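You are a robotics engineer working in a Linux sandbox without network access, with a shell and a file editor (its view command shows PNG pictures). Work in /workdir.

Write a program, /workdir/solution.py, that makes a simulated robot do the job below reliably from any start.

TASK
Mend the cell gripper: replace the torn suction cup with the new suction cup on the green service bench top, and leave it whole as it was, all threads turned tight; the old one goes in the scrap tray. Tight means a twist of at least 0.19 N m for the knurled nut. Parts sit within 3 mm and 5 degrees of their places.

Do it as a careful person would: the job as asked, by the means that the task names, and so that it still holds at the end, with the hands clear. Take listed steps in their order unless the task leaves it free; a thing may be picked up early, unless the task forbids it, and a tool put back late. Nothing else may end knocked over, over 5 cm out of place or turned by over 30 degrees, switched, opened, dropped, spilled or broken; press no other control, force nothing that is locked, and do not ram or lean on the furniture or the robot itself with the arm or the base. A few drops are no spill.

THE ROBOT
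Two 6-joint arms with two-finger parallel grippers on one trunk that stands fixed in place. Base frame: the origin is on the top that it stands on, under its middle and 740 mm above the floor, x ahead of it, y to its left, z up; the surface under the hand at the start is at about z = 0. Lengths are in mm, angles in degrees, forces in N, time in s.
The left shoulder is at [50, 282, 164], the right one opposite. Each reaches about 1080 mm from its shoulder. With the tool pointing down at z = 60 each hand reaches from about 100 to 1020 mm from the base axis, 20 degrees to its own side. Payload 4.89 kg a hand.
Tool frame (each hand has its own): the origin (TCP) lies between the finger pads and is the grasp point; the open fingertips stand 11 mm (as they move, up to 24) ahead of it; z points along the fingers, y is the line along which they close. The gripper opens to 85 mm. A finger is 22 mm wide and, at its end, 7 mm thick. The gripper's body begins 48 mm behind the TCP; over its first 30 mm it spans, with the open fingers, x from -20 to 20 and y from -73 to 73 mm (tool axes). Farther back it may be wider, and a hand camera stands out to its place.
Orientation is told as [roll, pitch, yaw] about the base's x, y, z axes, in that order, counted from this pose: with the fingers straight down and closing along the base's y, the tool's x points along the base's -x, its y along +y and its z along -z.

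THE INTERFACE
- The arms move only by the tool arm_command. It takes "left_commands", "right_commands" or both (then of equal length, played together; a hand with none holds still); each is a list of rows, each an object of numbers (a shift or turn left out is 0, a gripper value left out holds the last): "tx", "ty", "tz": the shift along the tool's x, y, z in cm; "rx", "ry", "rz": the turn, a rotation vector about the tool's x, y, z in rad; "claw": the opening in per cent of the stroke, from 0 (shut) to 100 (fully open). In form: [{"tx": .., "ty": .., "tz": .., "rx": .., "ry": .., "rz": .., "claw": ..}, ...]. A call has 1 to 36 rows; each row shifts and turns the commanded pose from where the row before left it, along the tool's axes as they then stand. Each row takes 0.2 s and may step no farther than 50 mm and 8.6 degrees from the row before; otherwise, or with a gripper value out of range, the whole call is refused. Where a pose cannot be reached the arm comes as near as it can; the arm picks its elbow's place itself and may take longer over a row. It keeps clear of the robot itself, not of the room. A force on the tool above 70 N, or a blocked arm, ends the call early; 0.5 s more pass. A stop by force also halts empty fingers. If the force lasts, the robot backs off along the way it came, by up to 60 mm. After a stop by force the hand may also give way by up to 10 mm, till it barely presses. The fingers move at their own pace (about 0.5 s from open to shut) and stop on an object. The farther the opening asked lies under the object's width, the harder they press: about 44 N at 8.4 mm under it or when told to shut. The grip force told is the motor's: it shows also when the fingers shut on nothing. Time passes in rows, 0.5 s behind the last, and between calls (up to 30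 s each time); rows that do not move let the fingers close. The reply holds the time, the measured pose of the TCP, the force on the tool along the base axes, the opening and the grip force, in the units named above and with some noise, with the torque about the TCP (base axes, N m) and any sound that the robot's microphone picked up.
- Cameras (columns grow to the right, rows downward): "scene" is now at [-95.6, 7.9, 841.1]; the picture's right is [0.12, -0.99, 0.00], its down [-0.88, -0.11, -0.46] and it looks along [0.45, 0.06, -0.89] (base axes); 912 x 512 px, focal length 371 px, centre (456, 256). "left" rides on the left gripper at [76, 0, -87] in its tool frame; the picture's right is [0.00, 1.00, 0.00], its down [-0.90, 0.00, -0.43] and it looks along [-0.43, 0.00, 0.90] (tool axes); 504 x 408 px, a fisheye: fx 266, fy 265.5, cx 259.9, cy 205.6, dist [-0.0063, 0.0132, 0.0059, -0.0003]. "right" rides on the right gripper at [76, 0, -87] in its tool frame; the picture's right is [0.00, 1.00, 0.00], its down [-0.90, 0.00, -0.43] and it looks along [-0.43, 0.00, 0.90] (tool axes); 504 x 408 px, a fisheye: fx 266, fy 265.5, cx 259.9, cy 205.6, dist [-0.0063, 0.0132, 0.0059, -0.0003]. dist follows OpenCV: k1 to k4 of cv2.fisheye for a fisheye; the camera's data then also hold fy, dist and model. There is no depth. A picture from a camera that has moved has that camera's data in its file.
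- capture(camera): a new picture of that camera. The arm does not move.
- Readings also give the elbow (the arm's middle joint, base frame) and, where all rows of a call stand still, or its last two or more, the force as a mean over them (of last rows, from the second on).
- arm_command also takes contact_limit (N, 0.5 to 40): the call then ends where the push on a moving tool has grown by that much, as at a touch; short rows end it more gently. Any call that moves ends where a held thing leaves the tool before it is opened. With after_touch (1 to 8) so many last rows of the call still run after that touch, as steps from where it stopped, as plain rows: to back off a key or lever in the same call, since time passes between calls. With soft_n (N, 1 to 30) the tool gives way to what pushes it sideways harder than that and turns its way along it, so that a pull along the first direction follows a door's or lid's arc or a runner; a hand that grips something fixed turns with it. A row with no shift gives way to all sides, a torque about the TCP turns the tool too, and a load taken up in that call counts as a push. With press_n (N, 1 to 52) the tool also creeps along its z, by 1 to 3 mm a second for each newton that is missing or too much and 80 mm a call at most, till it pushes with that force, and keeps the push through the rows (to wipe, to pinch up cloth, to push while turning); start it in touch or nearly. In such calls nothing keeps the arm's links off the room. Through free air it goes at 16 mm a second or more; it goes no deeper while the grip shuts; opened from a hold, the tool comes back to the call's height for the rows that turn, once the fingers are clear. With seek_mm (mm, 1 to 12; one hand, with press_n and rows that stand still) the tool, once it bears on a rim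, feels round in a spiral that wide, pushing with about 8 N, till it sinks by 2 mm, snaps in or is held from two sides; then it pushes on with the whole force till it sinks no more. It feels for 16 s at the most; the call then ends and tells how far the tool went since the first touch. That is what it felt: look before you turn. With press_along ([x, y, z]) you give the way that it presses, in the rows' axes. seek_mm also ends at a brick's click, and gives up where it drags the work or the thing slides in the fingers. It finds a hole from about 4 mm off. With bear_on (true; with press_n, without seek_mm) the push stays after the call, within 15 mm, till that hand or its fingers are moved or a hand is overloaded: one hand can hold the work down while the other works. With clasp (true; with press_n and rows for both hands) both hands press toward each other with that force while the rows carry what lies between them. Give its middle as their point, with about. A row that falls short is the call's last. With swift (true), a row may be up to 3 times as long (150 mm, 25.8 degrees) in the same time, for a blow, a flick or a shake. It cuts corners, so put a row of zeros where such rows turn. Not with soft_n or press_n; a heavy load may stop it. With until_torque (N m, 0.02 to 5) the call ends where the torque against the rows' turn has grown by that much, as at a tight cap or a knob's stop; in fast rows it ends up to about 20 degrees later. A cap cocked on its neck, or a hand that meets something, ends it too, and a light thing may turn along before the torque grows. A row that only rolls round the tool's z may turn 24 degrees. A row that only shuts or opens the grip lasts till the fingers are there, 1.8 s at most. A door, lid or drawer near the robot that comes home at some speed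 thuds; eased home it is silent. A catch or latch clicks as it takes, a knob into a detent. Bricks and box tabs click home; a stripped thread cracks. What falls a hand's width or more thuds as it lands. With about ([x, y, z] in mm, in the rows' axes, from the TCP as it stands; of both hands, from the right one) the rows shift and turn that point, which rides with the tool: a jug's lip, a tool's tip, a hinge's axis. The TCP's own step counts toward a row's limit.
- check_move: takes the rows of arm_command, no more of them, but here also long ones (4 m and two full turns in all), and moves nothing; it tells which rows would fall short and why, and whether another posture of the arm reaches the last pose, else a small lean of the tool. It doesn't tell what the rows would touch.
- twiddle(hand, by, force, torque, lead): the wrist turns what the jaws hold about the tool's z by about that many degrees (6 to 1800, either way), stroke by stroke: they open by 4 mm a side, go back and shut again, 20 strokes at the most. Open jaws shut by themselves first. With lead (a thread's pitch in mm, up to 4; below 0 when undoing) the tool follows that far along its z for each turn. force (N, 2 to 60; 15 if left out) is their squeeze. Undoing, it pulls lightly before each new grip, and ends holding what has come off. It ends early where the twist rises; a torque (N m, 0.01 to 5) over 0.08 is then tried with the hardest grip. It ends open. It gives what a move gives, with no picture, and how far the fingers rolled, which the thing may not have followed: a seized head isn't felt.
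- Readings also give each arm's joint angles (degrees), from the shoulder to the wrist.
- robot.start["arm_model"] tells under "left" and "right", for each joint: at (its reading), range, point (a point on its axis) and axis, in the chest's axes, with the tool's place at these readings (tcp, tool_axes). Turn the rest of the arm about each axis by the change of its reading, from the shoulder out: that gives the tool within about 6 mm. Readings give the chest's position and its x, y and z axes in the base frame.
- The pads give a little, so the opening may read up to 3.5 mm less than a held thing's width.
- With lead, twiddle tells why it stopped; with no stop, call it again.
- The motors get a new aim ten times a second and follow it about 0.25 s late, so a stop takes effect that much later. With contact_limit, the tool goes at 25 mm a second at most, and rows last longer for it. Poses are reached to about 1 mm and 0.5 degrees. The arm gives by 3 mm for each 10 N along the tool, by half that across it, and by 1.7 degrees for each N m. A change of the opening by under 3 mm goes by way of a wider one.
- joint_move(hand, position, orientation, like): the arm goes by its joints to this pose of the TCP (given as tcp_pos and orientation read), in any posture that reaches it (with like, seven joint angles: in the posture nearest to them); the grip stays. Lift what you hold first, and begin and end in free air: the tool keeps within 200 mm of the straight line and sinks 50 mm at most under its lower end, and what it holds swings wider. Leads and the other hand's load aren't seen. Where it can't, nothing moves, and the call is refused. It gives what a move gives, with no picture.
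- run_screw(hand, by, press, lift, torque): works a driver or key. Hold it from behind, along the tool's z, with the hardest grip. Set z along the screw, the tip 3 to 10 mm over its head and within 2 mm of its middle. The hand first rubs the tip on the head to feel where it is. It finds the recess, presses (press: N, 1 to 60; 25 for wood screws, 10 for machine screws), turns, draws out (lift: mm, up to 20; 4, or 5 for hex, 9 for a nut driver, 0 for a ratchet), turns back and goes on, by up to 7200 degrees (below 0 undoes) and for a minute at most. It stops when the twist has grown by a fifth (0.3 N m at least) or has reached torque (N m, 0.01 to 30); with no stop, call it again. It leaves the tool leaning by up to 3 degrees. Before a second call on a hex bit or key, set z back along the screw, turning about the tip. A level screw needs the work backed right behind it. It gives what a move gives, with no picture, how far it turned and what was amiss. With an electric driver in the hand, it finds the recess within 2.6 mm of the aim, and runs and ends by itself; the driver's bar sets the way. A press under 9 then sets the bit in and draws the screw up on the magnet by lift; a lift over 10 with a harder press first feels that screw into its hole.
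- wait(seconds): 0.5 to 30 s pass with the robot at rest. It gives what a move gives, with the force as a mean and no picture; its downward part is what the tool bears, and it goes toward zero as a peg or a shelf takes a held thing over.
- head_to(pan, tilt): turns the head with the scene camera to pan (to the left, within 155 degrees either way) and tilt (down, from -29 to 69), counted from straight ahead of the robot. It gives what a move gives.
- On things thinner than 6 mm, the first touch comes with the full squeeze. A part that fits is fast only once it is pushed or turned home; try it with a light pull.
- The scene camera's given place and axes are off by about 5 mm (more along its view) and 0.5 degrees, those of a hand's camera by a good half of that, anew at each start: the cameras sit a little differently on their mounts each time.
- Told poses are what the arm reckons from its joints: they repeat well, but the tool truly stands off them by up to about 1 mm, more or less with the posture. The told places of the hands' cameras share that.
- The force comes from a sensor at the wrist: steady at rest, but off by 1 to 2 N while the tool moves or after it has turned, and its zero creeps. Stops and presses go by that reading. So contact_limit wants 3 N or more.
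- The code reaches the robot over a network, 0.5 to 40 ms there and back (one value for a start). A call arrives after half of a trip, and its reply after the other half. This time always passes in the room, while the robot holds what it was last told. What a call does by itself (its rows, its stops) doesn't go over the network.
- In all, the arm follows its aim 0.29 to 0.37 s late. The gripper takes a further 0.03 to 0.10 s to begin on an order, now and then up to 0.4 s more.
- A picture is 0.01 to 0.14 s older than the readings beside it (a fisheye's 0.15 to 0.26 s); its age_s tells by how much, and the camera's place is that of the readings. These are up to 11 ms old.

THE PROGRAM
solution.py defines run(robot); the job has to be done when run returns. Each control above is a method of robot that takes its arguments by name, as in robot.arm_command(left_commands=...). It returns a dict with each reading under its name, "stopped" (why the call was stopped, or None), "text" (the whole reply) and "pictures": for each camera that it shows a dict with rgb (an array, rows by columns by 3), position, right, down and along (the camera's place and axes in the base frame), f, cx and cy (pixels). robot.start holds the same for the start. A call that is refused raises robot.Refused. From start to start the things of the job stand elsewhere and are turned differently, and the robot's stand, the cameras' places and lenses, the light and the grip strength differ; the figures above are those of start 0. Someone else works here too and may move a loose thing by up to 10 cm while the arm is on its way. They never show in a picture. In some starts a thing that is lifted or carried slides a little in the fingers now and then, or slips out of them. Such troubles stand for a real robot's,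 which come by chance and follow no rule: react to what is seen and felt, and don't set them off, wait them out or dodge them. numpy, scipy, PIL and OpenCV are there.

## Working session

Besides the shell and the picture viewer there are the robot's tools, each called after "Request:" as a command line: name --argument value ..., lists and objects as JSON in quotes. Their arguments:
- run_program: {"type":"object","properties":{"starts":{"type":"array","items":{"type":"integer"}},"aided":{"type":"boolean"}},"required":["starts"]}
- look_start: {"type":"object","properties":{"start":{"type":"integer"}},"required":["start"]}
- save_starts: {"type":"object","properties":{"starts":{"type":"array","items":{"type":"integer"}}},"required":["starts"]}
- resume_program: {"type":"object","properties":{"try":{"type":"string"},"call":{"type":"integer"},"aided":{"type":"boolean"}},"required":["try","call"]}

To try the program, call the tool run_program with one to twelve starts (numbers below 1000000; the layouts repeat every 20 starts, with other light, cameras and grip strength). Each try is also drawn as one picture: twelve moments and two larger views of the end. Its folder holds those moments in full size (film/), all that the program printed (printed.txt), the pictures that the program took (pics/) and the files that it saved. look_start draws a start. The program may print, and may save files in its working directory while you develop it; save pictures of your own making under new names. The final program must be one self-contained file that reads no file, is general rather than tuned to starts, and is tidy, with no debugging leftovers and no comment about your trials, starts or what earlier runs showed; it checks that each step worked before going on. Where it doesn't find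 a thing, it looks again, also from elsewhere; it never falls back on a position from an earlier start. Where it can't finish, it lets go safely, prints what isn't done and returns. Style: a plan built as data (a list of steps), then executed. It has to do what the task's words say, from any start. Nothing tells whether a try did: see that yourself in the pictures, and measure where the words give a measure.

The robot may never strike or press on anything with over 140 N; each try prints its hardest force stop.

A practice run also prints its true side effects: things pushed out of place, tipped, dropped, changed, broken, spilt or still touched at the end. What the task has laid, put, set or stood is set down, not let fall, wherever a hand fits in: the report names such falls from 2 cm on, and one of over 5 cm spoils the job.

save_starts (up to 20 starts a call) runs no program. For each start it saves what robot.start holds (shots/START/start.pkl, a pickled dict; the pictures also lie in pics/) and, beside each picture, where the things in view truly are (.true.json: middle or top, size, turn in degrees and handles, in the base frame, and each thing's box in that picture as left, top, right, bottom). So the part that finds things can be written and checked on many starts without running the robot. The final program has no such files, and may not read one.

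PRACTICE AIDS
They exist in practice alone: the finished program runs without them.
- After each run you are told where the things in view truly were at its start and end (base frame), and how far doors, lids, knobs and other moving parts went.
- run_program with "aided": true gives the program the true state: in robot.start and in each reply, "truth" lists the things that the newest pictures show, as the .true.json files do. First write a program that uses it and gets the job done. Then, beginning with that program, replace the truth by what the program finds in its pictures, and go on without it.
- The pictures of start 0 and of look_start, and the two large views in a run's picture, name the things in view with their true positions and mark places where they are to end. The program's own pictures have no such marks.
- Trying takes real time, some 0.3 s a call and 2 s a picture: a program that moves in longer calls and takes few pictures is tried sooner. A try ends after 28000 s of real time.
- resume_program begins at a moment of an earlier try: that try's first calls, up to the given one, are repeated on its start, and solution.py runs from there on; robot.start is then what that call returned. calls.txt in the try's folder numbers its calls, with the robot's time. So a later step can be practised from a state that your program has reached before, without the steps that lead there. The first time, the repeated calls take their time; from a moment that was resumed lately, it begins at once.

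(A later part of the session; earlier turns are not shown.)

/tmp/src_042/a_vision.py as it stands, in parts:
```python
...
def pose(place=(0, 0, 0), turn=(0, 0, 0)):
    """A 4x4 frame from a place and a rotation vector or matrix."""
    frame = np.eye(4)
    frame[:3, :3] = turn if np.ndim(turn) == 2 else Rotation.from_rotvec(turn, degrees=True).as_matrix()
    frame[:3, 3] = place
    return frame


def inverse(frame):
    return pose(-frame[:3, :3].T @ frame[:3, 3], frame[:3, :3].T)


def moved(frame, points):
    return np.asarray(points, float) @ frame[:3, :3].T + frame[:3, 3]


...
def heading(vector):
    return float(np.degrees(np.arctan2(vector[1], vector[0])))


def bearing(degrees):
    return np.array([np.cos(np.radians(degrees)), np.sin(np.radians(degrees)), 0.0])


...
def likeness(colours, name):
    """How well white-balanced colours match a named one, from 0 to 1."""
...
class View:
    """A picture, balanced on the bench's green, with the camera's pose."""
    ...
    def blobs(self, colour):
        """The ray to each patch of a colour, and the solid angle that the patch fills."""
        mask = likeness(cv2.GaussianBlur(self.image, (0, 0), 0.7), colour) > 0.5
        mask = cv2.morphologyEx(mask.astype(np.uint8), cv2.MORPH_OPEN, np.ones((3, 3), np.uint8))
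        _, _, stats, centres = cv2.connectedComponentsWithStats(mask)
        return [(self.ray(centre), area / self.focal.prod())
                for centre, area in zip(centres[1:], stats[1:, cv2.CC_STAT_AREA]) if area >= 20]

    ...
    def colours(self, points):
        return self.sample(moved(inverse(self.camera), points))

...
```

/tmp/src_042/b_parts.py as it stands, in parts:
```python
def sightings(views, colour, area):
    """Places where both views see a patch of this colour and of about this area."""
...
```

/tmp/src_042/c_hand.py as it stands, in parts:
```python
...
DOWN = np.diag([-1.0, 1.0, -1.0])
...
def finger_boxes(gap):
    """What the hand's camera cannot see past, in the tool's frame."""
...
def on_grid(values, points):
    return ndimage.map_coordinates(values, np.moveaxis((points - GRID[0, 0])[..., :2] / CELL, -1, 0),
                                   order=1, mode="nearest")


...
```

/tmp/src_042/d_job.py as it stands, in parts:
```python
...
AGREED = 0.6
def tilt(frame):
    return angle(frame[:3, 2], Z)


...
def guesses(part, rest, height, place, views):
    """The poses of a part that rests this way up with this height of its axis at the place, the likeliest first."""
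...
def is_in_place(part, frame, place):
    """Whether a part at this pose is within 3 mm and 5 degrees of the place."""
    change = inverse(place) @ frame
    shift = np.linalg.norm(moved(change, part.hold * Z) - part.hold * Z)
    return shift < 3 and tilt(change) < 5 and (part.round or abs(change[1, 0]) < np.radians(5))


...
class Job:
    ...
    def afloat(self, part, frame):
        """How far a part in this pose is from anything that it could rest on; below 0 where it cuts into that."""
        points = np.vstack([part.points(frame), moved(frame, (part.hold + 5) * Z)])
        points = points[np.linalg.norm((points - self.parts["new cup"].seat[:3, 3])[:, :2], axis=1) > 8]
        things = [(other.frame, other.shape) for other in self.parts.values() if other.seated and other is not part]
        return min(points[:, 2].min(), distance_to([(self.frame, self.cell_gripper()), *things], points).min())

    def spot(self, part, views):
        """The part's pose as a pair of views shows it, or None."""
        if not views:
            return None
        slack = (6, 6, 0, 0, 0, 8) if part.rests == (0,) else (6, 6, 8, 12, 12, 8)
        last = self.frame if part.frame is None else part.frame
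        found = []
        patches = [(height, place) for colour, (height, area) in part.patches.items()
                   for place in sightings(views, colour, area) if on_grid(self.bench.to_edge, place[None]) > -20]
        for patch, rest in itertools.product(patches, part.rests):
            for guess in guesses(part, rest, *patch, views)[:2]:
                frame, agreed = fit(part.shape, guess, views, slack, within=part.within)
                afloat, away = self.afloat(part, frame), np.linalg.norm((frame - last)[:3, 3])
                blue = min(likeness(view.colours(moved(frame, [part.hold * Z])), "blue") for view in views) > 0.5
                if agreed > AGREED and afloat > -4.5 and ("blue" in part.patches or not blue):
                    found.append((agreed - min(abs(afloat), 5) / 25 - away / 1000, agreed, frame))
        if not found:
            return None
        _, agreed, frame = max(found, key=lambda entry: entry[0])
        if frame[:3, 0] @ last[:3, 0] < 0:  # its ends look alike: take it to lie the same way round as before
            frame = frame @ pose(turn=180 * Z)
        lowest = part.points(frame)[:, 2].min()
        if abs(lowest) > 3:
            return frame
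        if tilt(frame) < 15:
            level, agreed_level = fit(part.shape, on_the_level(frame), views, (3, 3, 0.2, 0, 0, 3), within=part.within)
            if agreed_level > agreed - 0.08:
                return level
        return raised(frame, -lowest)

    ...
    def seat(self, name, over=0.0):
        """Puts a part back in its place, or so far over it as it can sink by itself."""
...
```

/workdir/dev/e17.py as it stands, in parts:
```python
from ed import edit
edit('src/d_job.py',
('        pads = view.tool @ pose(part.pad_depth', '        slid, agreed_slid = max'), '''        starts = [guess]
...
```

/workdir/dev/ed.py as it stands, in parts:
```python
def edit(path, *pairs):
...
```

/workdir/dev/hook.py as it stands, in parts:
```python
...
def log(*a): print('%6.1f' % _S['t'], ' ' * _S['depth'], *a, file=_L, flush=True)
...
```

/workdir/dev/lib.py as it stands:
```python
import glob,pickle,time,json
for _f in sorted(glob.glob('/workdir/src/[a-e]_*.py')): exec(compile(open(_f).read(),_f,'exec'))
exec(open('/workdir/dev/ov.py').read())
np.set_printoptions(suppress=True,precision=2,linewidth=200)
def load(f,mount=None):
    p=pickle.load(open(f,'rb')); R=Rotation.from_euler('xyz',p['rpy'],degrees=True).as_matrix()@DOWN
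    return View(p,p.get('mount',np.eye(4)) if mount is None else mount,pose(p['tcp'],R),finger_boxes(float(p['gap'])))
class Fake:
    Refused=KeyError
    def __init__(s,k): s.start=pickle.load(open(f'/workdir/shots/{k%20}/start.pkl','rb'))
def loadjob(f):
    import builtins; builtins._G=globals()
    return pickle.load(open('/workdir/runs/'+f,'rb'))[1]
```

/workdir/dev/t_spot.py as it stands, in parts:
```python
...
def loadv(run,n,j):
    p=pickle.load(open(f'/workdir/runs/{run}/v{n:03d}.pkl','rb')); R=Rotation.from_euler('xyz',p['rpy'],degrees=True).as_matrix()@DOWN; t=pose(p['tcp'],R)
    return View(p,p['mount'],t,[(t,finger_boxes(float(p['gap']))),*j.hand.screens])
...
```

```bash
cd /workdir; grep SAVED runs/043_start527/log.txt; cat runs/042_start527/pics/133_left.json; ls runs/042_start527/pics | head -8; sed -n 108,135p runs/042_start527/calls.txt; cat dev/ov.py
cat > dev/t_527.py <<'E'
exec(open('/workdir/dev/lib.py').read())
from PIL import Image
import sys,re
n=[l.split()[2] for l in open('runs/043_start527/log.txt') if 'SAVED' in l and 'set_aside plate' in l][0]
j=loadjob(f'043_start527/job{n}.pkl')
v0=pickle.load(open('runs/043_start527/v003.pkl','rb'))
R=Rotation.from_euler('xyz',v0['rpy'],degrees=True).as_matrix()@DOWN
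cam_in_tool=inverse(pose(v0['tcp'],R))@View(v0).told
def pic(k,run='042_start527',gap=85):
    p=json.load(open(f'runs/{run}/pics/{k:03d}_left.json')); p['rgb']=np.array(Image.open(f'runs/{run}/pics/{k:03d}_left.png').convert('RGB'))
    tool=View(p).told@inverse(cam_in_tool)
    return View(p,j.hand.mount,tool,[(tool,finger_boxes(gap)),*j.hand.screens])
_fit=fit
P=j.parts['plate']; P.seated=False; P.frame=pose(j.frame[:3,3],heading(P.frame[:3,0])*Z)
def fit(*a,**k):
    r=_fit(*a,**k); print('   guess',a[1][:3,3],round(tilt(a[1])),round(heading(a[1][:3,0])),'->',r[0][:3,3],round(tilt(r[0]),1),round(heading(r[0][:3,0]),1),round(r[1],2),'afloat',round(j.afloat(P,r[0]),1)); return r
if __name__=='__main__':
  print(P.seat[:3,3])
  for a,b in ((133,136),(143,146),(153,156),(162,166),(171,174),(179,182)):
    vs=[pic(a),pic(b)]; print(a,b,[v.tool[:3,3] for v in vs],list(sightings(vs,'red',4200)),[[round(s*1e4) for r,s in v.blobs('red')] for v in vs])
    f=j.spot(P,vs); print('  =>',None if f is None else f[:3,3])
E
python3 dev/t_527.py
```

```text
   0.0  SAVED 0 clear_idle_hand
   1.9  SAVED 1 find_cell_gripper
   5.0  SAVED 4 measure_cell_gripper
  27.0  SAVED 28 map_bench
  36.4  SAVED 37 unscrew nut
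 131.3  SAVED 83 set_aside nut
 149.9  SAVED 93 set_aside plate
 183.8  SAVED 112 scrap torn cup
 233.9  SAVED 149 seat new cup
 290.3  SAVED 189 seat plate
 343.4  SAVED 228 start_nut nut
 391.5  SAVED 265 tighten nut
 539.7  SAVED 390 inspect nut plate new cup
 547.6  SAVED 399 withdraw
{"position": [307.5, -3.4, 247.3], "right": [-1.0, -0.0014, 0.0003], "down": [-0.0011, 0.9031, 0.4294], "along": [-0.0009, 0.4294, -0.9031], "f": 266.0, "cx": 259.9, "cy": 205.6, "fy": 265.5, "dist": [-0.0063, 0.0132, 0.0059, -0.0003], "model": "fisheye", "age_s": 0.182}000_left.json
000_left.png
000_right.json
000_right.png
000_scene.json
000_scene.png
005_left.json
005_left.png
108 170.2 s capture
109 171.3 s arm_command
110 172.4 s wait
111 172.4 s capture
112 173.9 s arm_command
113 176.2 s arm_command
114 177.5 s arm_command
115 178.4 s arm_command
116 179.4 s wait
117 179.4 s capture
118 180.5 s arm_command
119 181.5 s wait
120 181.6 s capture
121 183.1 s arm_command
122 184.4 s arm_command
123 185.3 s arm_command
124 186.2 s arm_command
125 187.2 s wait
126 187.2 s capture
127 188.3 s arm_command
128 189.3 s wait
129 189.4 s capture
130 190.8 s arm_command
131 191.9 s arm_command
132 193.4 s arm_command
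133 194.2 s arm_command
134 195.3 s wait
135 195.3 s capture
def overlay(shape,F,v,sc=4,reach=3,pad=12,size=None):
    pts,_,st,names=outline(shape,F,v)
    u,w=v.pixels(moved(inverse(v.camera)@F,pts))
    if len(u)==0: return np.zeros((50,50,3),np.uint8)
    x0,x1,y0,y1=max(int(u.min())-pad,0),int(u.max())+pad,max(int(w.min())-pad,0),int(w.max())+pad
    if size: sc=size/max(x1-x0,y1-y0)
    im=cv2.resize((255*np.clip(v.image[y0:y1,x0:x1,::-1]/255,0,1)**.8).astype(np.uint8),None,fx=sc,fy=sc,interpolation=cv2.INTER_CUBIC)
    for a,b in zip(u,w): cv2.circle(im,(int((a-x0+.5)*sc),int((b-y0+.5)*sc)),1,(0,255,255),-1)
    return im
def sheet(ims,cols,out):
    h=max(i.shape[0] for i in ims);w=max(i.shape[1] for i in ims);rows=-(-len(ims)//cols)
    W=np.zeros((rows*h,cols*w,3),np.uint8)
    for k,i in enumerate(ims): W[k//cols*h:k//cols*h+i.shape[0],k%cols*w:k%cols*w+i.shape[1]]=i
    cv2.imwrite(out,W)
[268.05  21.6   88.  ]
133 136 [array([308.07,  73.01, 160.42]), array([228.14,  72.54, 159.57])] [array([267.11,  15.29,  86.77])] [[1382], [1360, 16]]
   guess [267.11  15.29  78.77] 0 90 -> [267.42   9.49  88.33] 0.4 89.9 0.51 afloat -1.0
   guess [267.11  15.29  78.77] 0 70 -> [268.87  16.28  82.83] 3.7 69.4 0.1 afloat -2.9
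   guess [274.99  16.68  86.77] 90 -80 -> [272.6   11.96  90.1 ] 86.5 -78.8 0.22 afloat -11.2
   guess [259.23  16.68  86.77] 90 80 -> [259.35   9.32  94.72] 102.2 75.6 0.23 afloat -7.1
   guess [267.11  15.29  94.77] 180 90 -> [267.2   20.68  94.84] 177.2 89.9 0.69 afloat -7.5
   guess [267.11  15.29  94.77] 180 100 -> [267.6   20.24  94.79] 177.9 89.9 0.66 afloat -7.4
  => None
143 146 [array([226.71, -28.07, 160.45]), array([306.84, -27.71, 160.38])] [array([267.22,  28.14,  86.24])] [[1313, 16], [1405, 18]]
   guess [267.22  28.14  78.24] 0 90 -> [267.66  38.63  88.46] 0.5 89.9 0.47 afloat -4.6
   guess [267.22  28.14  78.24] 0 70 -> [265.25  27.21  84.49] 4.8 69.4 0.09 afloat -1.6
   guess [259.34  26.75  86.24] 90 100 -> [262.73  31.3   91.78] 87.8 101.6 0.21 afloat -9.6
   guess [275.1   26.75  86.24] 90 -100 -> [273.05  26.57  89.97] 97.4 -101.8 0.22 afloat -10.7
   guess [267.22  28.14  94.24] 180 90 -> [268.11  27.22  94.91] 176.2 89.9 0.61 afloat -7.5
   guess [267.22  28.14  94.24] 180 80 -> [268.17  22.42  95.44] 174.7 89.8 0.63 afloat -7.3
  => None
153 156 [array([290.14, -38.22, 160.04]), array([330.29,  30.8 , 159.77])] [array([271.89,  23.63,  62.5 ])] [[1299, 14, 6], [1426]]
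   guess [271.89  23.63  54.5 ] 0 100 -> [271.86  28.07  56.07] 4.0 91.2 0.25 afloat -16.7
   guess [271.89  23.63  54.5 ] 0 80 -> [271.89  23.63  54.5 ] 0.0 80.0 0.0 afloat -14.5
   guess [279.4   26.36  62.5 ] 90 -70 -> [276.05  29.81  64.48] 96.2 -72.8 0.29 afloat -16.6
   guess [263.89  23.63  62.5 ] 90 90 -> [263.88  24.87  62.94] 89.9 90.2 0.04 afloat -15.4
   guess [271.89  23.63  70.5 ] 180 100 -> [267.02  21.55  94.13] 172.4 89.8 0.67 afloat -9.1
   guess [271.89  23.63  70.5 ] 180 80 -> [267.1   21.74  95.18] 174.1 89.9 0.67 afloat -7.6
  => None
162 166 [array([208.32, -18.73, 290.13]), array([207.51,  61.27, 289.12])] [array([279.18,  20.24,  61.73])] [[346], [356]]
   guess [279.18  20.24  53.73] 0 80 -> [282.98  16.97  60.54] 3.4 88.9 0.71 afloat -16.5
   guess [279.18  20.24  53.73] 0 100 -> [282.61  23.81  60.81] 5.6 91.6 0.6 afloat -17.1
   guess [271.66  22.97  61.73] 90 70 -> [273.44  18.41  75.13] 97.5 78.6 0.49 afloat -16.0
   guess [271.66  17.5   61.73] 90 110 -> [266.94  18.08  87.96] 84.9 101.4 0.33 afloat -10.1
   guess [279.18  20.24  69.73] 180 100 -> [280.3   17.29  70.9 ] 178.3 90.8 0.38 afloat -17.6
   guess [279.18  20.24  69.73] 180 80 -> [281.61  19.36  72.26] 173.9 85.2 0.08 afloat -17.6
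  => None
171 174 [array([313.69,  15.66, 290.39]), array([370.69, -40.92, 289.58])] [array([260.27,  23.65,  71.83])] [[378, 8, 4, 10], [354, 49]]
   guess [260.27  23.65  63.83] 0 90 -> [266.78  22.52  87.42] 0.6 89.5 0.9 afloat -1.6
   guess [260.27  23.65  63.83] 0 100 -> [266.78  22.53  87.43] 0.5 89.6 0.9 afloat -1.6
   guess [252.27  23.65  71.83] 90 90 -> [253.39  22.99  78.82] 82.2 88.9 0.48 afloat -17.8
   guess [268.15  25.04  71.83] 90 -80 -> [270.21  23.28  90.7 ] 89.8 -80.0 0.56 afloat -13.3
   guess [260.27  23.65  79.83] 180 90 -> [266.89  22.37  93.58] 178.2 89.4 0.78 afloat -8.6
   guess [260.27  23.65  79.83] 180 80 -> [257.86  22.63  84.45] 166.8 90.9 0.33 afloat -16.0
  => [266.78  22.53  87.43]
179 182 [array([203.43,  33.  , 159.79]), array([243.09, -36.68, 160.25])] [array([262.95,  23.67,  61.85])] [[1422, 3], [1355, 8, 16]]
   guess [262.95  23.67  53.85] 0 80 -> [263.64  23.17  54.91] 1.0 80.8 0.12 afloat -15.4
   guess [262.95  23.67  53.85] 0 100 -> [262.66  23.58  53.97] 0.7 99.1 0.04 afloat -14.1
   guess [255.07  22.28  61.85] 90 100 -> [250.06  19.17  70.48] 82.1 93.2 0.42 afloat -16.0
   guess [255.07  25.06  61.85] 90 80 -> [248.61  24.48  68.67] 88.7 94.2 0.43 afloat -16.1
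   guess [262.95  23.67  69.85] 180 100 -> [267.27  21.4   93.8 ] 179.5 89.9 0.71 afloat -8.0
   guess [262.95  23.67  69.85] 180 80 -> [267.15  21.28  94.38] 177.2 89.8 0.72 afloat -7.9
  => None
```

```bash
cd /workdir; cat > dev/t_527b.py <<'E'
__name__='x'
exec(open('/workdir/dev/t_527.py').read())
fit=_fit
ks=sorted(int(p.split('/')[-1][:3]) for p in glob.glob('runs/042_start527/pics/*left.png'))
ks=[k for k in ks if 133<=k<=395]
for a,b in zip(ks,ks[1:]):
    vs=[pic(a),pic(b)]
    d=(inverse(vs[0].tool)@vs[1].tool)
    if abs(d[1,3]-80)>3 or d[0,0]<0.99: continue
    t=time.process_time(); f=j.spot(P,vs); print(a,b,round(vs[0].tool[2,3]),'  =>',None if f is None else (f[:3,3],round(tilt(f),1),round(heading(f[:3,0]),1),is_in_place(P,f,P.seat)), round(time.process_time()-t,1))
E
python3 dev/t_527b.py
```

```text
133 136 160   => None 0.7
143 146 160   => None 0.7
153 156 160   => None 0.6
162 166 290   => None 0.7
171 174 290   => (array([266.78,  22.53,  87.43]), 0.5, 89.6, np.True_) 0.7
179 182 160   => None 0.7
188 192 160   => (array([267.6 ,  21.75,  88.11]), 0.1, 89.9, np.True_) 0.7
198 201 160   => None 0.6
207 210 290   => (array([266.65,  20.94,  88.18]), 1.5, 89.9, np.True_) 0.7
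214 217 161   => (array([267.71,  21.5 ,  88.5 ]), 0.2, 89.9, np.True_) 0.7
223 226 160   => (array([267.7 ,  21.72,  88.51]), 0.1, 90.0, np.True_) 0.7
245 248 160   => None 0.7
255 258 159   => None 0.6
264 267 160   => None 0.6
273 276 290   => None 0.6
281 284 290   => (array([267.49,  22.46,  87.6 ]), 0.2, 89.1, np.True_) 0.7
289 292 160   => None 0.6
298 301 160   => (array([268.24,  21.63,  88.54]), 0.2, 89.4, np.True_) 0.7
307 310 160   => (array([268.37,  21.55,  88.4 ]), 0.2, 89.4, np.True_) 0.6
316 319 159   => None 0.6
325 329 160   => None 0.5
334 337 290   => None 0.6
342 345 290   => (array([267.33,  22.63,  87.35]), 0.1, 89.1, np.True_) 0.7
350 353 161   => None 0.6
359 362 160   => None 0.7
368 372 161   => None 0.6
377 380 290   => (array([267.56,  20.8 ,  88.81]), 1.2, 89.5, np.True_) 0.7
384 387 161   => (array([268.33,  21.57,  88.87]), 0.1, 89.4, np.True_) 0.7
```

```bash
cd /workdir; python3 - <<'E'
import glob,json
from PIL import Image, ImageDraw
S=Image.new('RGB',(3*504,2*408))
for i,k in enumerate((226,233,245,387,395,405)):
    p=f'runs/042_start527/pics/{k}_left.png'
    print(k,json.load(open(p[:-3]+'json')))
    im=Image.open(p).convert('RGB'); ImageDraw.Draw(im).text((4,4),str(k),fill='yellow'); S.paste(im,(i%3*504,i//3*408))
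S.save('/tmp/s527.png')
E
awk '{print NR": "$0}' runs/042_start527/calls.txt | grep capture | sed -n 28,36p; sed -n 185,205p runs/042_start527/calls.txt
```

```text
226 {'position': [289.4, 64.8, 247.2], 'right': [0.8669, 0.4985, 0.0044], 'down': [0.4492, -0.7849, 0.427], 'along': [0.2163, -0.3682, -0.9042], 'f': 266.0, 'cx': 259.9, 'cy': 205.6, 'fy': 265.5, 'dist': [-0.0063, 0.0132, 0.0059, -0.0003], 'model': 'fisheye', 'age_s': 0.189}
233 {'position': [268.1, 97.7, 240.8], 'right': [1.0, -0.0074, 0.0027], 'down': [-0.0079, -0.9049, 0.4256], 'along': [-0.0007, -0.4256, -0.9049], 'f': 266.0, 'cx': 259.9, 'cy': 205.6, 'fy': 265.5, 'dist': [-0.0063, 0.0132, 0.0059, -0.0003], 'model': 'fisheye', 'age_s': 0.194}
245 {'position': [228.4, 48.5, 246.9], 'right': [1.0, 0.0015, -0.0011], 'down': [0.0018, -0.9025, 0.4307], 'along': [-0.0003, -0.4307, -0.9025], 'f': 266.0, 'cx': 259.9, 'cy': 205.6, 'fy': 265.5, 'dist': [-0.0063, 0.0132, 0.0059, -0.0003], 'model': 'fisheye', 'age_s': 0.182}
387 {'position': [289.4, 64.0, 246.9], 'right': [0.8686, 0.4954, 0.0008], 'down': [0.4466, -0.7838, 0.4314], 'along': [0.2143, -0.3745, -0.9022], 'f': 266.0, 'cx': 259.9, 'cy': 205.6, 'fy': 265.5, 'dist': [-0.0063, 0.0132, 0.0059, -0.0003], 'model': 'fisheye', 'age_s': 0.194}
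395 {'position': [268.2, 98.9, 240.2], 'right': [1.0, -0.0062, -0.0054], 'down': [-0.0033, -0.9018, 0.4321], 'along': [-0.0075, -0.4321, -0.9018], 'f': 266.0, 'cx': 259.9, 'cy': 205.6, 'fy': 265.5, 'dist': [-0.0063, 0.0132, 0.0059, -0.0003], 'model': 'fisheye', 'age_s': 0.185}
405 {'position': [432.3, 169.0, 140.8], 'right': [1.0, -0.0073, 0.0007], 'down': [-0.0069, -0.9041, 0.4273], 'along': [-0.0025, -0.4273, -0.9041], 'f': 266.0, 'cx': 259.9, 'cy': 205.6, 'fy': 265.5, 'dist': [-0.0063, 0.0132, 0.0059, -0.0003], 'model': 'fisheye', 'age_s': 0.169}
186: 186 241.5 s capture
191: 191 246.3 s capture
194: 194 248.4 s capture
201: 201 256.6 s capture
212: 212 270.1 s capture
215: 215 272.2 s capture
221: 221 278.0 s capture
224: 224 280.2 s capture
230: 230 285.8 s capture
185 241.4 s wait
186 241.5 s capture
187 243.2 s arm_command
188 244.2 s arm_command
189 245.2 s arm_command
190 246.2 s wait
191 246.3 s capture
192 247.4 s arm_command
193 248.4 s wait
194 248.4 s capture
195 251.1 s arm_command
196 251.9 s arm_command
197 253.4 s arm_command
198 254.5 s arm_command
199 255.6 s arm_command
200 256.6 s wait
201 256.6 s capture
202 258.8 s arm_command
203 260.0 s arm_command
204 261.1 s arm_command
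205 263.8 s arm_command
```

View /tmp/s527.png

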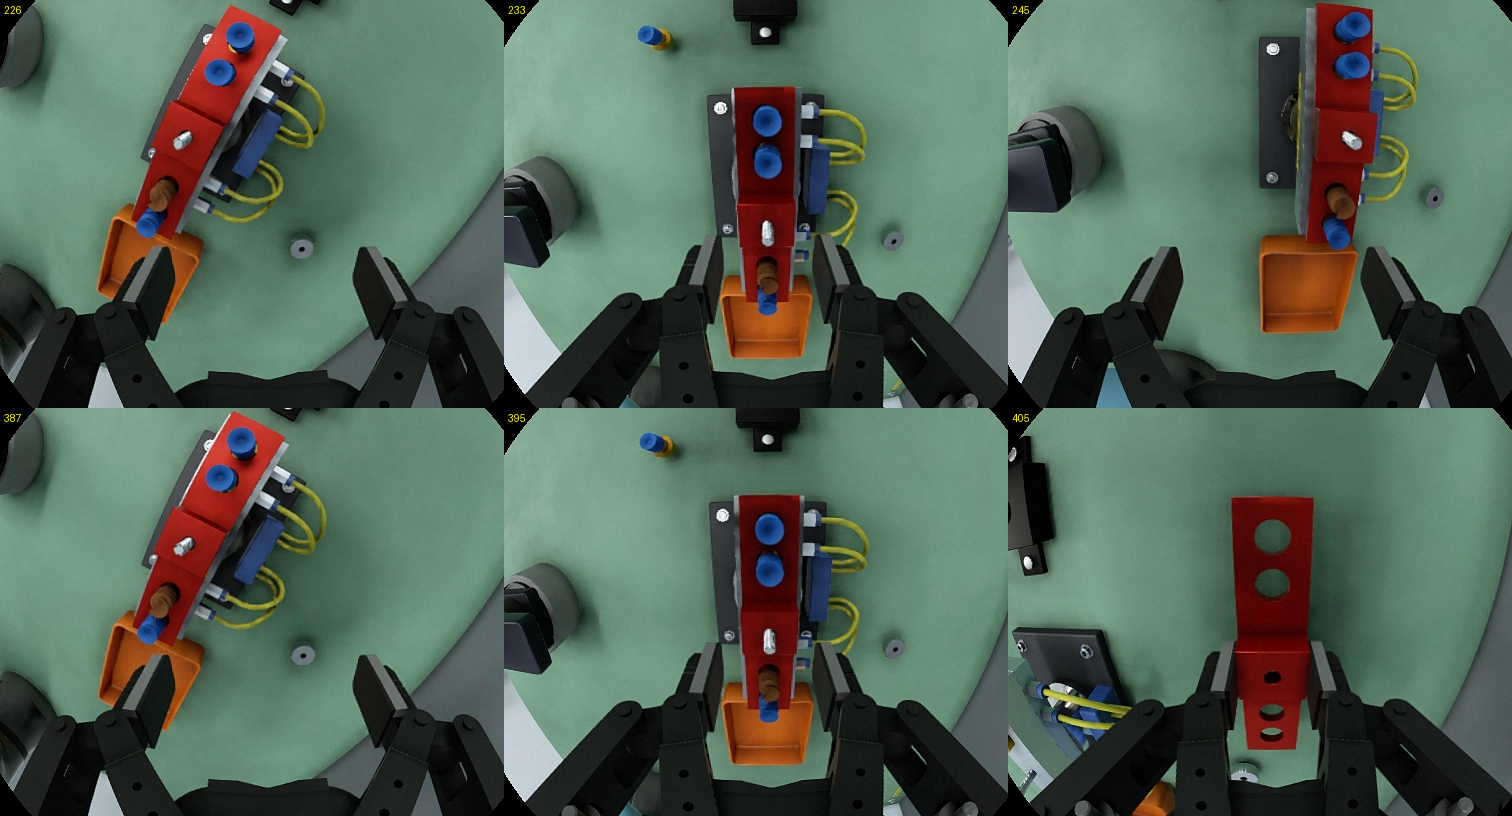

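```bash
cd /workdir; cat > solution.py <<'E'
def run(robot):
    print("\n".join(l for l in robot.start["text"].split("\n") if not l.startswith(("right","chest","head"))))
    raise SystemExit
E
```

```text
(no output)
```

Request:
resume_program --try "042_start527" --call 205

```text
start 527: the program ran to its end; ended at 264 s after 0 calls; force stops 0; side effects: none; picture: runs/044_start527/film.png
truly, at the start (base frame, mm): suction cup middle [268.0, 59.0, 90.0], turned -90.0 degrees; suction cup middle [268.0, 80.0, 90.0], turned -90.0 degrees; suction cup middle [184.0, 142.0, 26.0], turned -42.0 degrees; suction cup middle [268.0, -37.0, 90.0], turned -90.0 degrees; retaining plate middle [268.0, 21.0, 98.0], turned -90.0 degrees; knurled nut middle [268.0, 21.0, 115.0], turned -90.0 degrees; torn suction cup middle [268.0, -17.0, 90.0], turned -90.0 degrees; grip scrap top [268.0, -169.0, 4.0], turned -90.0 degrees; scrap tray middle [268.0, -169.0, 18.0], turned -90.0 degrees
truly, at the end (base frame, mm): suction cup middle [268.0, 59.0, 90.0], turned -90.0 degrees; suction cup middle [268.0, 80.0, 90.0], turned -90.0 degrees; suction cup middle [184.0, 142.0, 26.0], turned -42.0 degrees; suction cup middle [268.0, -38.0, 90.0], turned -90.0 degrees; retaining plate middle [268.0, 21.0, 98.0], turned -90.0 degrees; knurled nut middle [407.0, -55.0, 8.0], turned -45.0 degrees; torn suction cup middle [268.0, -17.0, 90.0], turned -90.0 degrees; grip scrap top [268.0, -169.0, 4.0], turned -90.0 degrees; scrap tray middle [268.0, -169.0, 18.0], turned -90.0 degrees
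time: 263.8
left_tcp_pos: [268.2, 21.7, 145.5]
left_orientation: [-0.1, -0.1, -90.0]
left_force: [0.2, -0.3, -1.2]
left_ft_torque: [0.03, 0.01, -0.03]
left_finger_gap: 5.6
left_gripper_force: 36.7
left_joint angles: [45.0, -1.0, 0.0, 122.0, 121.0, 89.8, -45.0]
left_elbow: [50.0, 420.0, 589.0]
left joints allow a turn about the tool's z of: [130.0, -220.0]
stopped in row 11 (left hand): the force on the tool changed by as much as was asked; the commanded pose now lies on the row's line, as far along as the tool got
```

```bash
cd /workdir; cat dev/t_spot.py; python3 - <<'E'
import sys; sys.path.insert(0,'dev')
from ed import edit
edit('src/d_job.py',
('''        found = []
        patches =''','''        if not found:'''),
'''        patches = [(height, place) for colour, (height, area) in part.patches.items()
                   for place in sightings(views, colour, area) if on_grid(self.bench.to_edge, place[None]) > -20]
        starts = [frame for frame in (part.frame, part.seat) if frame is not None]
        for patch, rest in itertools.product(patches, part.rests):
            starts += guesses(part, rest, *patch, views)[:2]
        found = []
        for start in starts:
            frame, agreed = fit(part.shape, start, views, slack, within=part.within)
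            afloat, away = self.afloat(part, frame), np.linalg.norm((frame - last)[:3, 3])
            blue = min(likeness(view.colours(moved(frame, [part.hold * Z])), "blue") for view in views) > 0.5
            if agreed > AGREED and afloat > -4.5 and ("blue" in part.patches or not blue):
                found.append((agreed - min(abs(afloat), 5) / 25 - away / 1000, agreed, frame))
''')
E
python3 dev/t_527b.py; dev/mk.sh final
```

```text
exec(open('/workdir/dev/lib.py').read())
import sys
from PIL import Image
def loadv(run,n,j):
    p=pickle.load(open(f'/workdir/runs/{run}/v{n:03d}.pkl','rb')); R=Rotation.from_euler('xyz',p['rpy'],degrees=True).as_matrix()@DOWN; t=pose(p['tcp'],R)
    return View(p,p['mount'],t,[(t,finger_boxes(float(p['gap']))),*j.hand.screens])
if __name__=='__main__':
    run,jn,name=sys.argv[1:4]; j=loadjob(f'{run}/job{jn}.pkl'); part=j.parts[name]; part.rests=make_parts()[name].rests; part.patches=make_parts()[name].patches; ims=[]
    _f=fit
    def fit(*a,**k):
        r=_f(*a,**k)
        if r[1]>.4: print('   fit',r[0][:3,3],r[0][:3,2],'%.2f'%r[1],'afloat %.1f'%j.afloat(part,r[0]))
        return r
    for n in map(int,sys.argv[4:]):
        vs=[loadv(run,n,j),loadv(run,n+1,j)]; f=j.spot(part,vs); print(n,None if f is None else (moved(f,26*Z),tilt(f)))
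        ims.append(np.hstack([v.picture['rgb'] for v in vs]))
    Image.fromarray(np.vstack(ims)).save('/tmp/s.png')
133 136 160   => (array([267.41,  21.73,  88.36]), 0.2, 89.9, np.True_) 0.8
143 146 160   => (array([267.65,  21.37,  88.57]), 0.5, 89.9, np.True_) 0.8
153 156 160   => (array([267.58,  21.67,  89.14]), 2.3, 89.9, np.True_) 0.7
162 166 290   => (array([267.56,  20.59,  88.66]), 0.7, 89.8, np.True_) 0.7
171 174 290   => (array([266.78,  22.53,  87.43]), 0.5, 89.6, np.True_) 0.8
179 182 160   => (array([267.38,  21.36,  87.82]), 0.9, 89.9, np.True_) 0.7
188 192 160   => (array([267.6 ,  21.75,  88.11]), 0.1, 89.9, np.True_) 0.8
198 201 160   => (array([267.49,  21.48,  88.96]), 0.2, 89.9, np.True_) 0.7
207 210 290   => (array([266.63,  20.98,  88.37]), 1.5, 89.9, np.True_) 0.8
214 217 161   => (array([267.7 ,  21.5 ,  88.55]), 0.2, 89.9, np.True_) 0.8
223 226 160   => (array([267.71,  21.71,  88.53]), 0.2, 90.0, np.True_) 0.8
245 248 160   => (array([268.35,  21.35,  88.37]), 0.2, 89.4, np.True_) 0.8
255 258 159   => (array([268.25,  21.65,  88.85]), 1.6, 89.5, np.True_) 0.8
264 267 160   => (array([268.22,  21.89,  87.02]), 0.2, 89.5, np.True_) 0.7
273 276 290   => (array([268.55,  20.54,  88.47]), 2.3, 89.7, np.True_) 0.7
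281 284 290   => (array([267.49,  22.46,  87.6 ]), 0.2, 89.1, np.True_) 0.8
289 292 160   => (array([268.04,  21.17,  87.9 ]), 1.2, 89.4, np.True_) 0.7
298 301 160   => (array([268.24,  21.6 ,  88.55]), 0.2, 89.4, np.True_) 0.8
307 310 160   => (array([268.37,  21.53,  88.41]), 0.2, 89.4, np.True_) 0.8
316 319 159   => (array([268.36,  21.54,  88.69]), 2.0, 89.7, np.True_) 0.8
325 329 160   => (array([268.24,  21.82,  87.6 ]), 0.3, 89.5, np.True_) 0.7
334 337 290   => (array([268.25,  20.68,  88.46]), 1.0, 89.5, np.True_) 0.7
342 345 290   => (array([267.33,  22.63,  87.35]), 0.1, 89.1, np.True_) 0.8
350 353 161   => (array([267.84,  21.43,  87.9 ]), 1.0, 89.5, np.True_) 0.7
359 362 160   => (array([268.24,  21.02,  88.42]), 0.1, 89.5, np.True_) 0.8
368 372 161   => (array([268.26,  21.75,  88.83]), 0.7, 89.5, np.True_) 0.7
377 380 290   => (array([267.56,  20.8 ,  88.81]), 1.2, 89.5, np.True_) 0.8
384 387 161   => (array([268.34,  21.59,  88.86]), 0.1, 89.4, np.True_) 0.8
1440 solution.py
```

```bash
cd /workdir; cat > dev/t_reg.py <<'E'
__name__='x'
exec(open('/workdir/dev/t_spot.py').read())
import re, multiprocessing as mp
NAMES={'nut':'knurled nut','plate':'retaining plate','torn cup':'torn suction cup','new cup':'suction cup','tray':'scrap tray'}
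def one(run):
    rng=np.random.default_rng(0); out=[]; L=open(f'runs/{run}/log.txt').read().split('\n'); saved=None; pics=[]
    first=[l.split()[2] for l in L if 'SAVED' in l and 'unscrew' in l][0]
    for i,l in enumerate(L):
        if 'SAVED' in l: saved=l.split()[2]; early='map_bench' in l
        m=re.search(r'PIC v(\d+)',l)
        if m: pics.append(int(m[1]))
        m=re.search(r'> spot \. (.*) \[2\]',l)
        if not m: continue
        name=m[1]; old=None
        for l2 in L[i+1:]:
            if '< spot' in l2: old=True
            if ' fit ' not in l2: break
        T=[o for o in pickle.load(open(f'runs/{run}/v{pics[-1]:03d}.pkl','rb'))['truth'] or [] if o['name']==NAMES[name] and 'centre' in o]
        res=[]; prev=None
        for stale in (0,1):
            j=loadjob(f'{run}/job{first if early else saved}.pkl'); part=j.parts[name]
            if early: part.frame=None
            if stale:
                if prev is None: break
                part.frame=pose(rng.uniform(3,30)*(prev[:3,0]*(1,1,0) if rng.random()<.5 else bearing(rng.uniform(0,360))))@prev
            C=[np.array(o['centre']) for o in T if not any(np.linalg.norm(moved(j.frame,(x,0,90))-o['centre'])<4 for x in j.sound_cups)]
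            f=prev=j.spot(part,[loadv(run,n,j) for n in pics[-2:]])
            res.append(None if f is None else round(min([np.linalg.norm(moved(f,part.height/2*Z)-c) for c in C] or [999]),1))
        out.append((run,pics[-1],name,old,res))
    return out
runs=[d.split('/')[-1] for p in sys.argv[1:] for d in sorted(glob.glob(f'runs/{p}_*'))]
import os
k=int(os.environ.get('K',0)); n=0
for r in runs[k::2]:
    for o in one(r):
        n+=1
        if bool(o[3])!=(o[4][0] is not None) or any(e is not None and e>3 for e in o[4]) or o[4][1:]==[None]: print(*o[:4],[None if e is None else float(e) for e in o[4]],flush=True)
print('pairs',n)
E
(K=0 OMP_NUM_THREADS=1 python3 dev/t_reg.py 036 034 > /tmp/r0.txt 2>&1 & K=1 OMP_NUM_THREADS=1 python3 dev/t_reg.py 036 034 > /tmp/r1.txt 2>&1; wait); cat /tmp/r0.txt /tmp/r1.txt | cut -c1-150 | tail -70
```

```text
Still running in the background as job /tmp/bash_jobs.1000/c06e6ac75c76 (pid 9133).
```

```bash
cat /tmp/r0.txt /tmp/r1.txt | cut -c1-150 | tail -80
```

```text
036_start300 19 nut True [325.7, 325.7]
036_start300 35 nut True [830.0, 830.0]
036_start300 39 nut None [830.2, None]
036_start300 51 nut True [827.0, 827.0]
036_start300 55 nut None [829.6, 829.3]
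036_start300 57 nut True [551.5, 551.5]
036_start300 67 nut True [827.8, 829.5]
036_start300 71 nut None [830.2, 832.5]
036_start300 73 nut True [550.3, 550.3]
036_start300 83 nut True [831.8, 824.5]
036_start300 89 nut True [551.7, 551.7]
036_start300 105 nut True [550.5, 550.5]
036_start300 115 nut True [829.3, 829.3]
036_start300 119 nut None [829.0, 815.9]
036_start300 121 nut True [324.5, 324.5]
036_start300 137 nut None [830.1, None]
036_start300 149 nut True [545.9, 545.9]
036_start300 151 nut True [24.1, 24.1]
036_start300 165 nut True [551.4, 551.4]
036_start300 175 nut True [823.0, 823.0]
036_start312 10 plate None [1.0, 1.0]
036_start316 7 tray True [3.4, 3.4]
036_start316 13 plate None [1.0, 1.0]
pairs 192
036_start301 11 nut True [3.7, 3.7]
036_start301 41 nut None [3.7, None]
036_start301 43 nut True [4.7, 4.6]
036_start305 7 tray True [3.2, 3.2]
036_start315 30 torn cup None [0.9, None]
036_start315 32 torn cup None [0.9, None]
036_start315 34 torn cup None [2.0, None]
036_start315 36 torn cup True [497.7, 497.7]
036_start315 52 torn cup None [0.6, None]
036_start315 54 torn cup None [1.0, None]
036_start315 56 torn cup None [1.9, None]
036_start315 58 torn cup True [496.9, 496.9]
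036_start315 73 torn cup True [0.6, 130.3]
036_start315 81 torn cup None [1.1, None]
036_start315 83 torn cup None [1.4, None]
036_start315 85 torn cup None [0.4, None]
036_start315 87 torn cup True [497.2, 497.2]
036_start315 98 torn cup None [0.9, None]
036_start315 100 torn cup None [1.1, None]
036_start315 102 torn cup None [1.3, None]
036_start315 104 torn cup None [1.4, None]
036_start315 106 torn cup True [498.4, 498.4]
036_start318 13 nut True [5.9, 5.9]
036_start318 15 nut True [5.3, 5.3]
036_start318 19 plate None [1.1, 1.1]
036_start318 21 plate None [1.1, 1.1]
036_start318 23 plate None [1.0, 1.0]
036_start318 27 plate None [0.9, 0.9]
036_start318 61 nut True [12.6, 12.6]
036_start318 76 nut True [7.9, 7.9]
036_start318 78 nut True [547.4, 547.4]
036_start318 82 nut True [7.3, 7.3]
036_start318 86 nut True [3.3, 3.4]
pairs 190
```

```bash
cd /workdir; grep -E "look_pair \.|PIC v0(19|2[0-9]|3[3-9]|4[01]|5[0-9]) |< spot|!!" runs/036_start300/log.txt | sed -E 's/ +/ /g; s/suct.*knur/knur/' | cut -c1-110 | sed -n 8,90p
```

```text
 136.6 > look_pair . [331.6 34.7 10. ] 160 .
 143.3 > look_pair . [331.6 34.7 10. ] 160 .
 151.8 > look_pair . [331.6 34.7 10. ] 160 .
 158.9 > look_pair . [257.7 21.7 0. ] 290 [315 360 405]
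 165.6 > look_pair . [477.7 21.7 0. ] 290 [135 180 225]
 172.6 > look_pair . [367.7 131.7 0. ] 290 [225 270 315]
 180.4 PIC v019 knur [24, 23, 10] t39 y-45.0; torn [368, -17, 90] t0 y-90.0; scra [379, -137, 18] t0 y-99.0
 180.4 < spot <[343.8 94.3 32.5] tilt 42.3 yaw 127.7>
 180.4 > look_pair . [340.8 88.3 39.9] 160 .
 185.0 PIC v020 knur [24, 23, 10] t39 y-45.0; torn [368, -17, 90] t0 y-90.0; scra [379, -137, 18] t0 y-99.0
 187.1 PIC v021 knur [24, 23, 10] t39 y-45.0; torn [368, -17, 90] t0 y-90.0; scra [379, -137, 18] t0 y-99.0
 187.1 > look_pair . [340.8 88.3 39.9] 160 .
 192.2 PIC v022 knur [24, 23, 10] t39 y-45.0; torn [368, -17, 90] t0 y-90.0; scra [379, -137, 18] t0 y-99.0
 194.3 PIC v023 knur [24, 23, 10] t39 y-45.0; torn [368, -17, 90] t0 y-90.0; scra [379, -137, 18] t0 y-99.0
 194.3 > look_pair . [340.8 88.3 39.9] 160 .
 199.3 PIC v024 knur [24, 23, 10] t39 y-45.0; torn [368, -17, 90] t0 y-90.0; scra [379, -137, 18] t0 y-99.0
 201.5 PIC v025 knur [24, 23, 10] t39 y-45.0; torn [368, -17, 90] t0 y-90.0; scra [379, -137, 18] t0 y-99.0
 201.5 > look_pair . [367.7 -88.3 0. ] 290 [405 450 495]
 207.5 PIC v026 knur [24, 23, 10] t39 y-45.0; torn [368, -17, 90] t0 y-90.0; scra [379, -137, 18] t0 y-99.0
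 209.6 PIC v027 knur [24, 23, 10] t39 y-45.0; torn [368, -17, 90] t0 y-90.0; scra [379, -137, 18] t0 y-99.0
 209.6 > look_pair . [297.7 21.7 0. ] 160 [315 360 405]
 212.8 PIC v028 knur [24, 23, 10] t39 y-45.0; torn [368, -17, 90] t0 y-90.0; scra [379, -137, 18] t0 y-99.0
 215.0 PIC v029 knur [24, 23, 10] t39 y-45.0; torn [368, -17, 90] t0 y-90.0; scra [379, -137, 18] t0 y-99.0
 215.0 > look_pair . [437.7 21.7 0. ] 160 [135 180 225]
 223.5 > look_pair . [420. 330. 0.] 290 .
 230.9 PIC v033 knur [24, 23, 10] t39 y-45.0; torn [368, -17, 90] t0 y-90.0
 230.9 > look_pair . [ 420. -200. 0.] 290 .
 235.9 PIC v034 knur [24, 23, 10] t39 y-45.0; torn [368, -17, 90] t0 y-90.0; scra [379, -137, 18] t0 y-99.0
 238.2 PIC v035 knur [24, 23, 10] t39 y-45.0; torn [368, -17, 90] t0 y-90.0; scra [379, -137, 18] t0 y-99.0
 238.2 < spot <[ 667.5 -513. 12.3] tilt 84.5 yaw 43.7>
 238.2 > look_pair . [ 660.6 -505.7 13.2] 160 .
 238.2 !! locate Setback('the nut is nowhere to be seen')
 238.2 !! set_aside Setback('the nut is nowhere to be seen')
 238.2 > look_pair . [ 660.6 -505.7 13.2] 160 .
 238.2 > look_pair . [257.7 21.7 0. ] 290 [315 360 405]
 246.6 PIC v036 knur [24, 23, 10] t39 y-45.0; torn [368, -17, 90] t0 y-90.0; scra [379, -137, 18] t0 y-99.0
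 248.8 PIC v037 knur [24, 23, 10] t39 y-45.0; torn [368, -17, 90] t0 y-90.0; scra [379, -137, 18] t0 y-99.0
 248.8 > look_pair . [477.7 21.7 0. ] 290 [135 180 225]
 254.4 PIC v038 knur [24, 23, 10] t39 y-45.0; torn [368, -17, 90] t0 y-90.0; scra [379, -137, 18] t0 y-99.0
 256.5 PIC v039 knur [24, 23, 10] t39 y-45.0; torn [368, -17, 90] t0 y-90.0; scra [379, -137, 18] t0 y-99.0
 256.5 > look_pair . [367.7 131.7 0. ] 290 [225 270 315]
 262.3 PIC v040 knur [24, 23, 10] t39 y-45.0; torn [368, -17, 90] t0 y-90.0; scra [379, -137, 18] t0 y-99.0
 264.4 PIC v041 knur [24, 23, 10] t39 y-45.0; torn [368, -17, 90] t0 y-90.0; scra [379, -137, 18] t0 y-99.0
 264.4 > look_pair . [367.7 -88.3 0. ] 290 [405 450 495]
 273.1 > look_pair . [297.7 21.7 0. ] 160 [315 360 405]
 278.4 > look_pair . [437.7 21.7 0. ] 160 [135 180 225]
 286.9 > look_pair . [420. 330. 0.] 290 .
 294.2 > look_pair . [ 420. -200. 0.] 290 .
 299.7 PIC v050 knur [24, 23, 10] t39 y-45.0; torn [368, -17, 90] t0 y-90.0; scra [379, -137, 18] t0 y-99.0
 301.8 PIC v051 knur [24, 23, 10] t39 y-45.0; torn [368, -17, 90] t0 y-90.0; scra [379, -137, 18] t0 y-99.0
 301.8 < spot <[ 663.2 -512.9 11.4] tilt 78.3 yaw 34.7>
 301.8 > look_pair . [ 657.7 -504.8 13.4] 160 .
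 301.8 !! locate Setback('the nut is nowhere to be seen')
 301.8 !! set_aside Setback('the nut is nowhere to be seen')
 301.8 > look_pair . [ 657.7 -504.8 13.4] 160 .
 301.8 > look_pair . [257.7 21.7 0. ] 290 [315 360 405]
 310.2 PIC v052 knur [24, 23, 10] t39 y-45.0; torn [368, -17, 90] t0 y-90.0; scra [379, -137, 18] t0 y-99.0
 312.4 PIC v053 knur [24, 23, 10] t39 y-45.0; torn [368, -17, 90] t0 y-90.0; scra [379, -137, 18] t0 y-99.0
 312.4 > look_pair . [477.7 21.7 0. ] 290 [135 180 225]
 318.0 PIC v054 knur [24, 23, 10] t39 y-45.0; torn [368, -17, 90] t0 y-90.0; scra [379, -137, 18] t0 y-99.0
 320.1 PIC v055 knur [24, 23, 10] t39 y-45.0; torn [368, -17, 90] t0 y-90.0; scra [379, -137, 18] t0 y-99.0
 320.1 > look_pair . [367.7 131.7 0. ] 290 [225 270 315]
 325.8 PIC v056 knur [24, 23, 10] t39 y-45.0; torn [368, -17, 90] t0 y-90.0; scra [379, -137, 18] t0 y-99.0
 327.9 PIC v057 knur [24, 23, 10] t39 y-45.0; torn [368, -17, 90] t0 y-90.0; scra [379, -137, 18] t0 y-99.0
 327.9 < spot <[275.4 518. 4.6] tilt 41.2 yaw 11.2>
 327.9 > look_pair . [277.1 511.6 12.1] 160 .
 327.9 > look_pair . [367.7 -88.3 0. ] 290 [405 450 495]
 334.5 PIC v058 knur [24, 23, 10] t39 y-45.0; torn [368, -17, 90] t0 y-90.0; scra [379, -137, 18] t0 y-99.0
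 336.7 PIC v059 knur [24, 23, 10] t39 y-45.0; torn [368, -17, 90] t0 y-90.0; scra [379, -137, 18] t0 y-99.0
 336.7 > look_pair . [297.7 21.7 0. ] 160 [315 360 405]
 342.7 > look_pair . [437.7 21.7 0. ] 160 [135 180 225]
 352.0 > look_pair . [420. 330. 0.] 290 .
 361.1 > look_pair . [ 420. -200. 0.] 290 .
 369.0 < spot <[ 666.5 -513.3 12. ] tilt 81.4 yaw 40.5>
 369.0 > look_pair . [ 660. -505.9 13.4] 160 .
 369.0 !! locate Setback('the nut is nowhere to be seen')
 369.0 !! set_aside Setback('the nut is nowhere to be seen')
 369.0 > look_pair . [ 660. -505.9 13.4] 160 .
 369.0 > look_pair . [257.7 21.7 0. ] 290 [315 360 405]
 378.9 > look_pair . [477.7 21.7 0. ] 290 [135 180 225]
 386.0 > look_pair . [367.7 131.7 0. ] 290 [225 270 315]
 394.2 < spot <[275.6 516.6 4.6] tilt 41.2 yaw 11.3>
 394.2 > look_pair . [277.3 510.2 12.1] 160 .
```

```bash
cd /workdir; python3 - <<'E'
import pickle
from PIL import Image, ImageDraw
S=Image.new('RGB',(3*504,2*408))
for i,k in enumerate((19,35,37,39,57,151)):
    p=pickle.load(open(f'runs/036_start300/v{k:03d}.pkl','rb'))
    im=Image.fromarray(p['rgb']); ImageDraw.Draw(im).text((4,4),str(k),fill='yellow'); S.paste(im,(i%3*504,i//3*408))
S.save('/tmp/s.png')
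E
```

```text
(no output)
```

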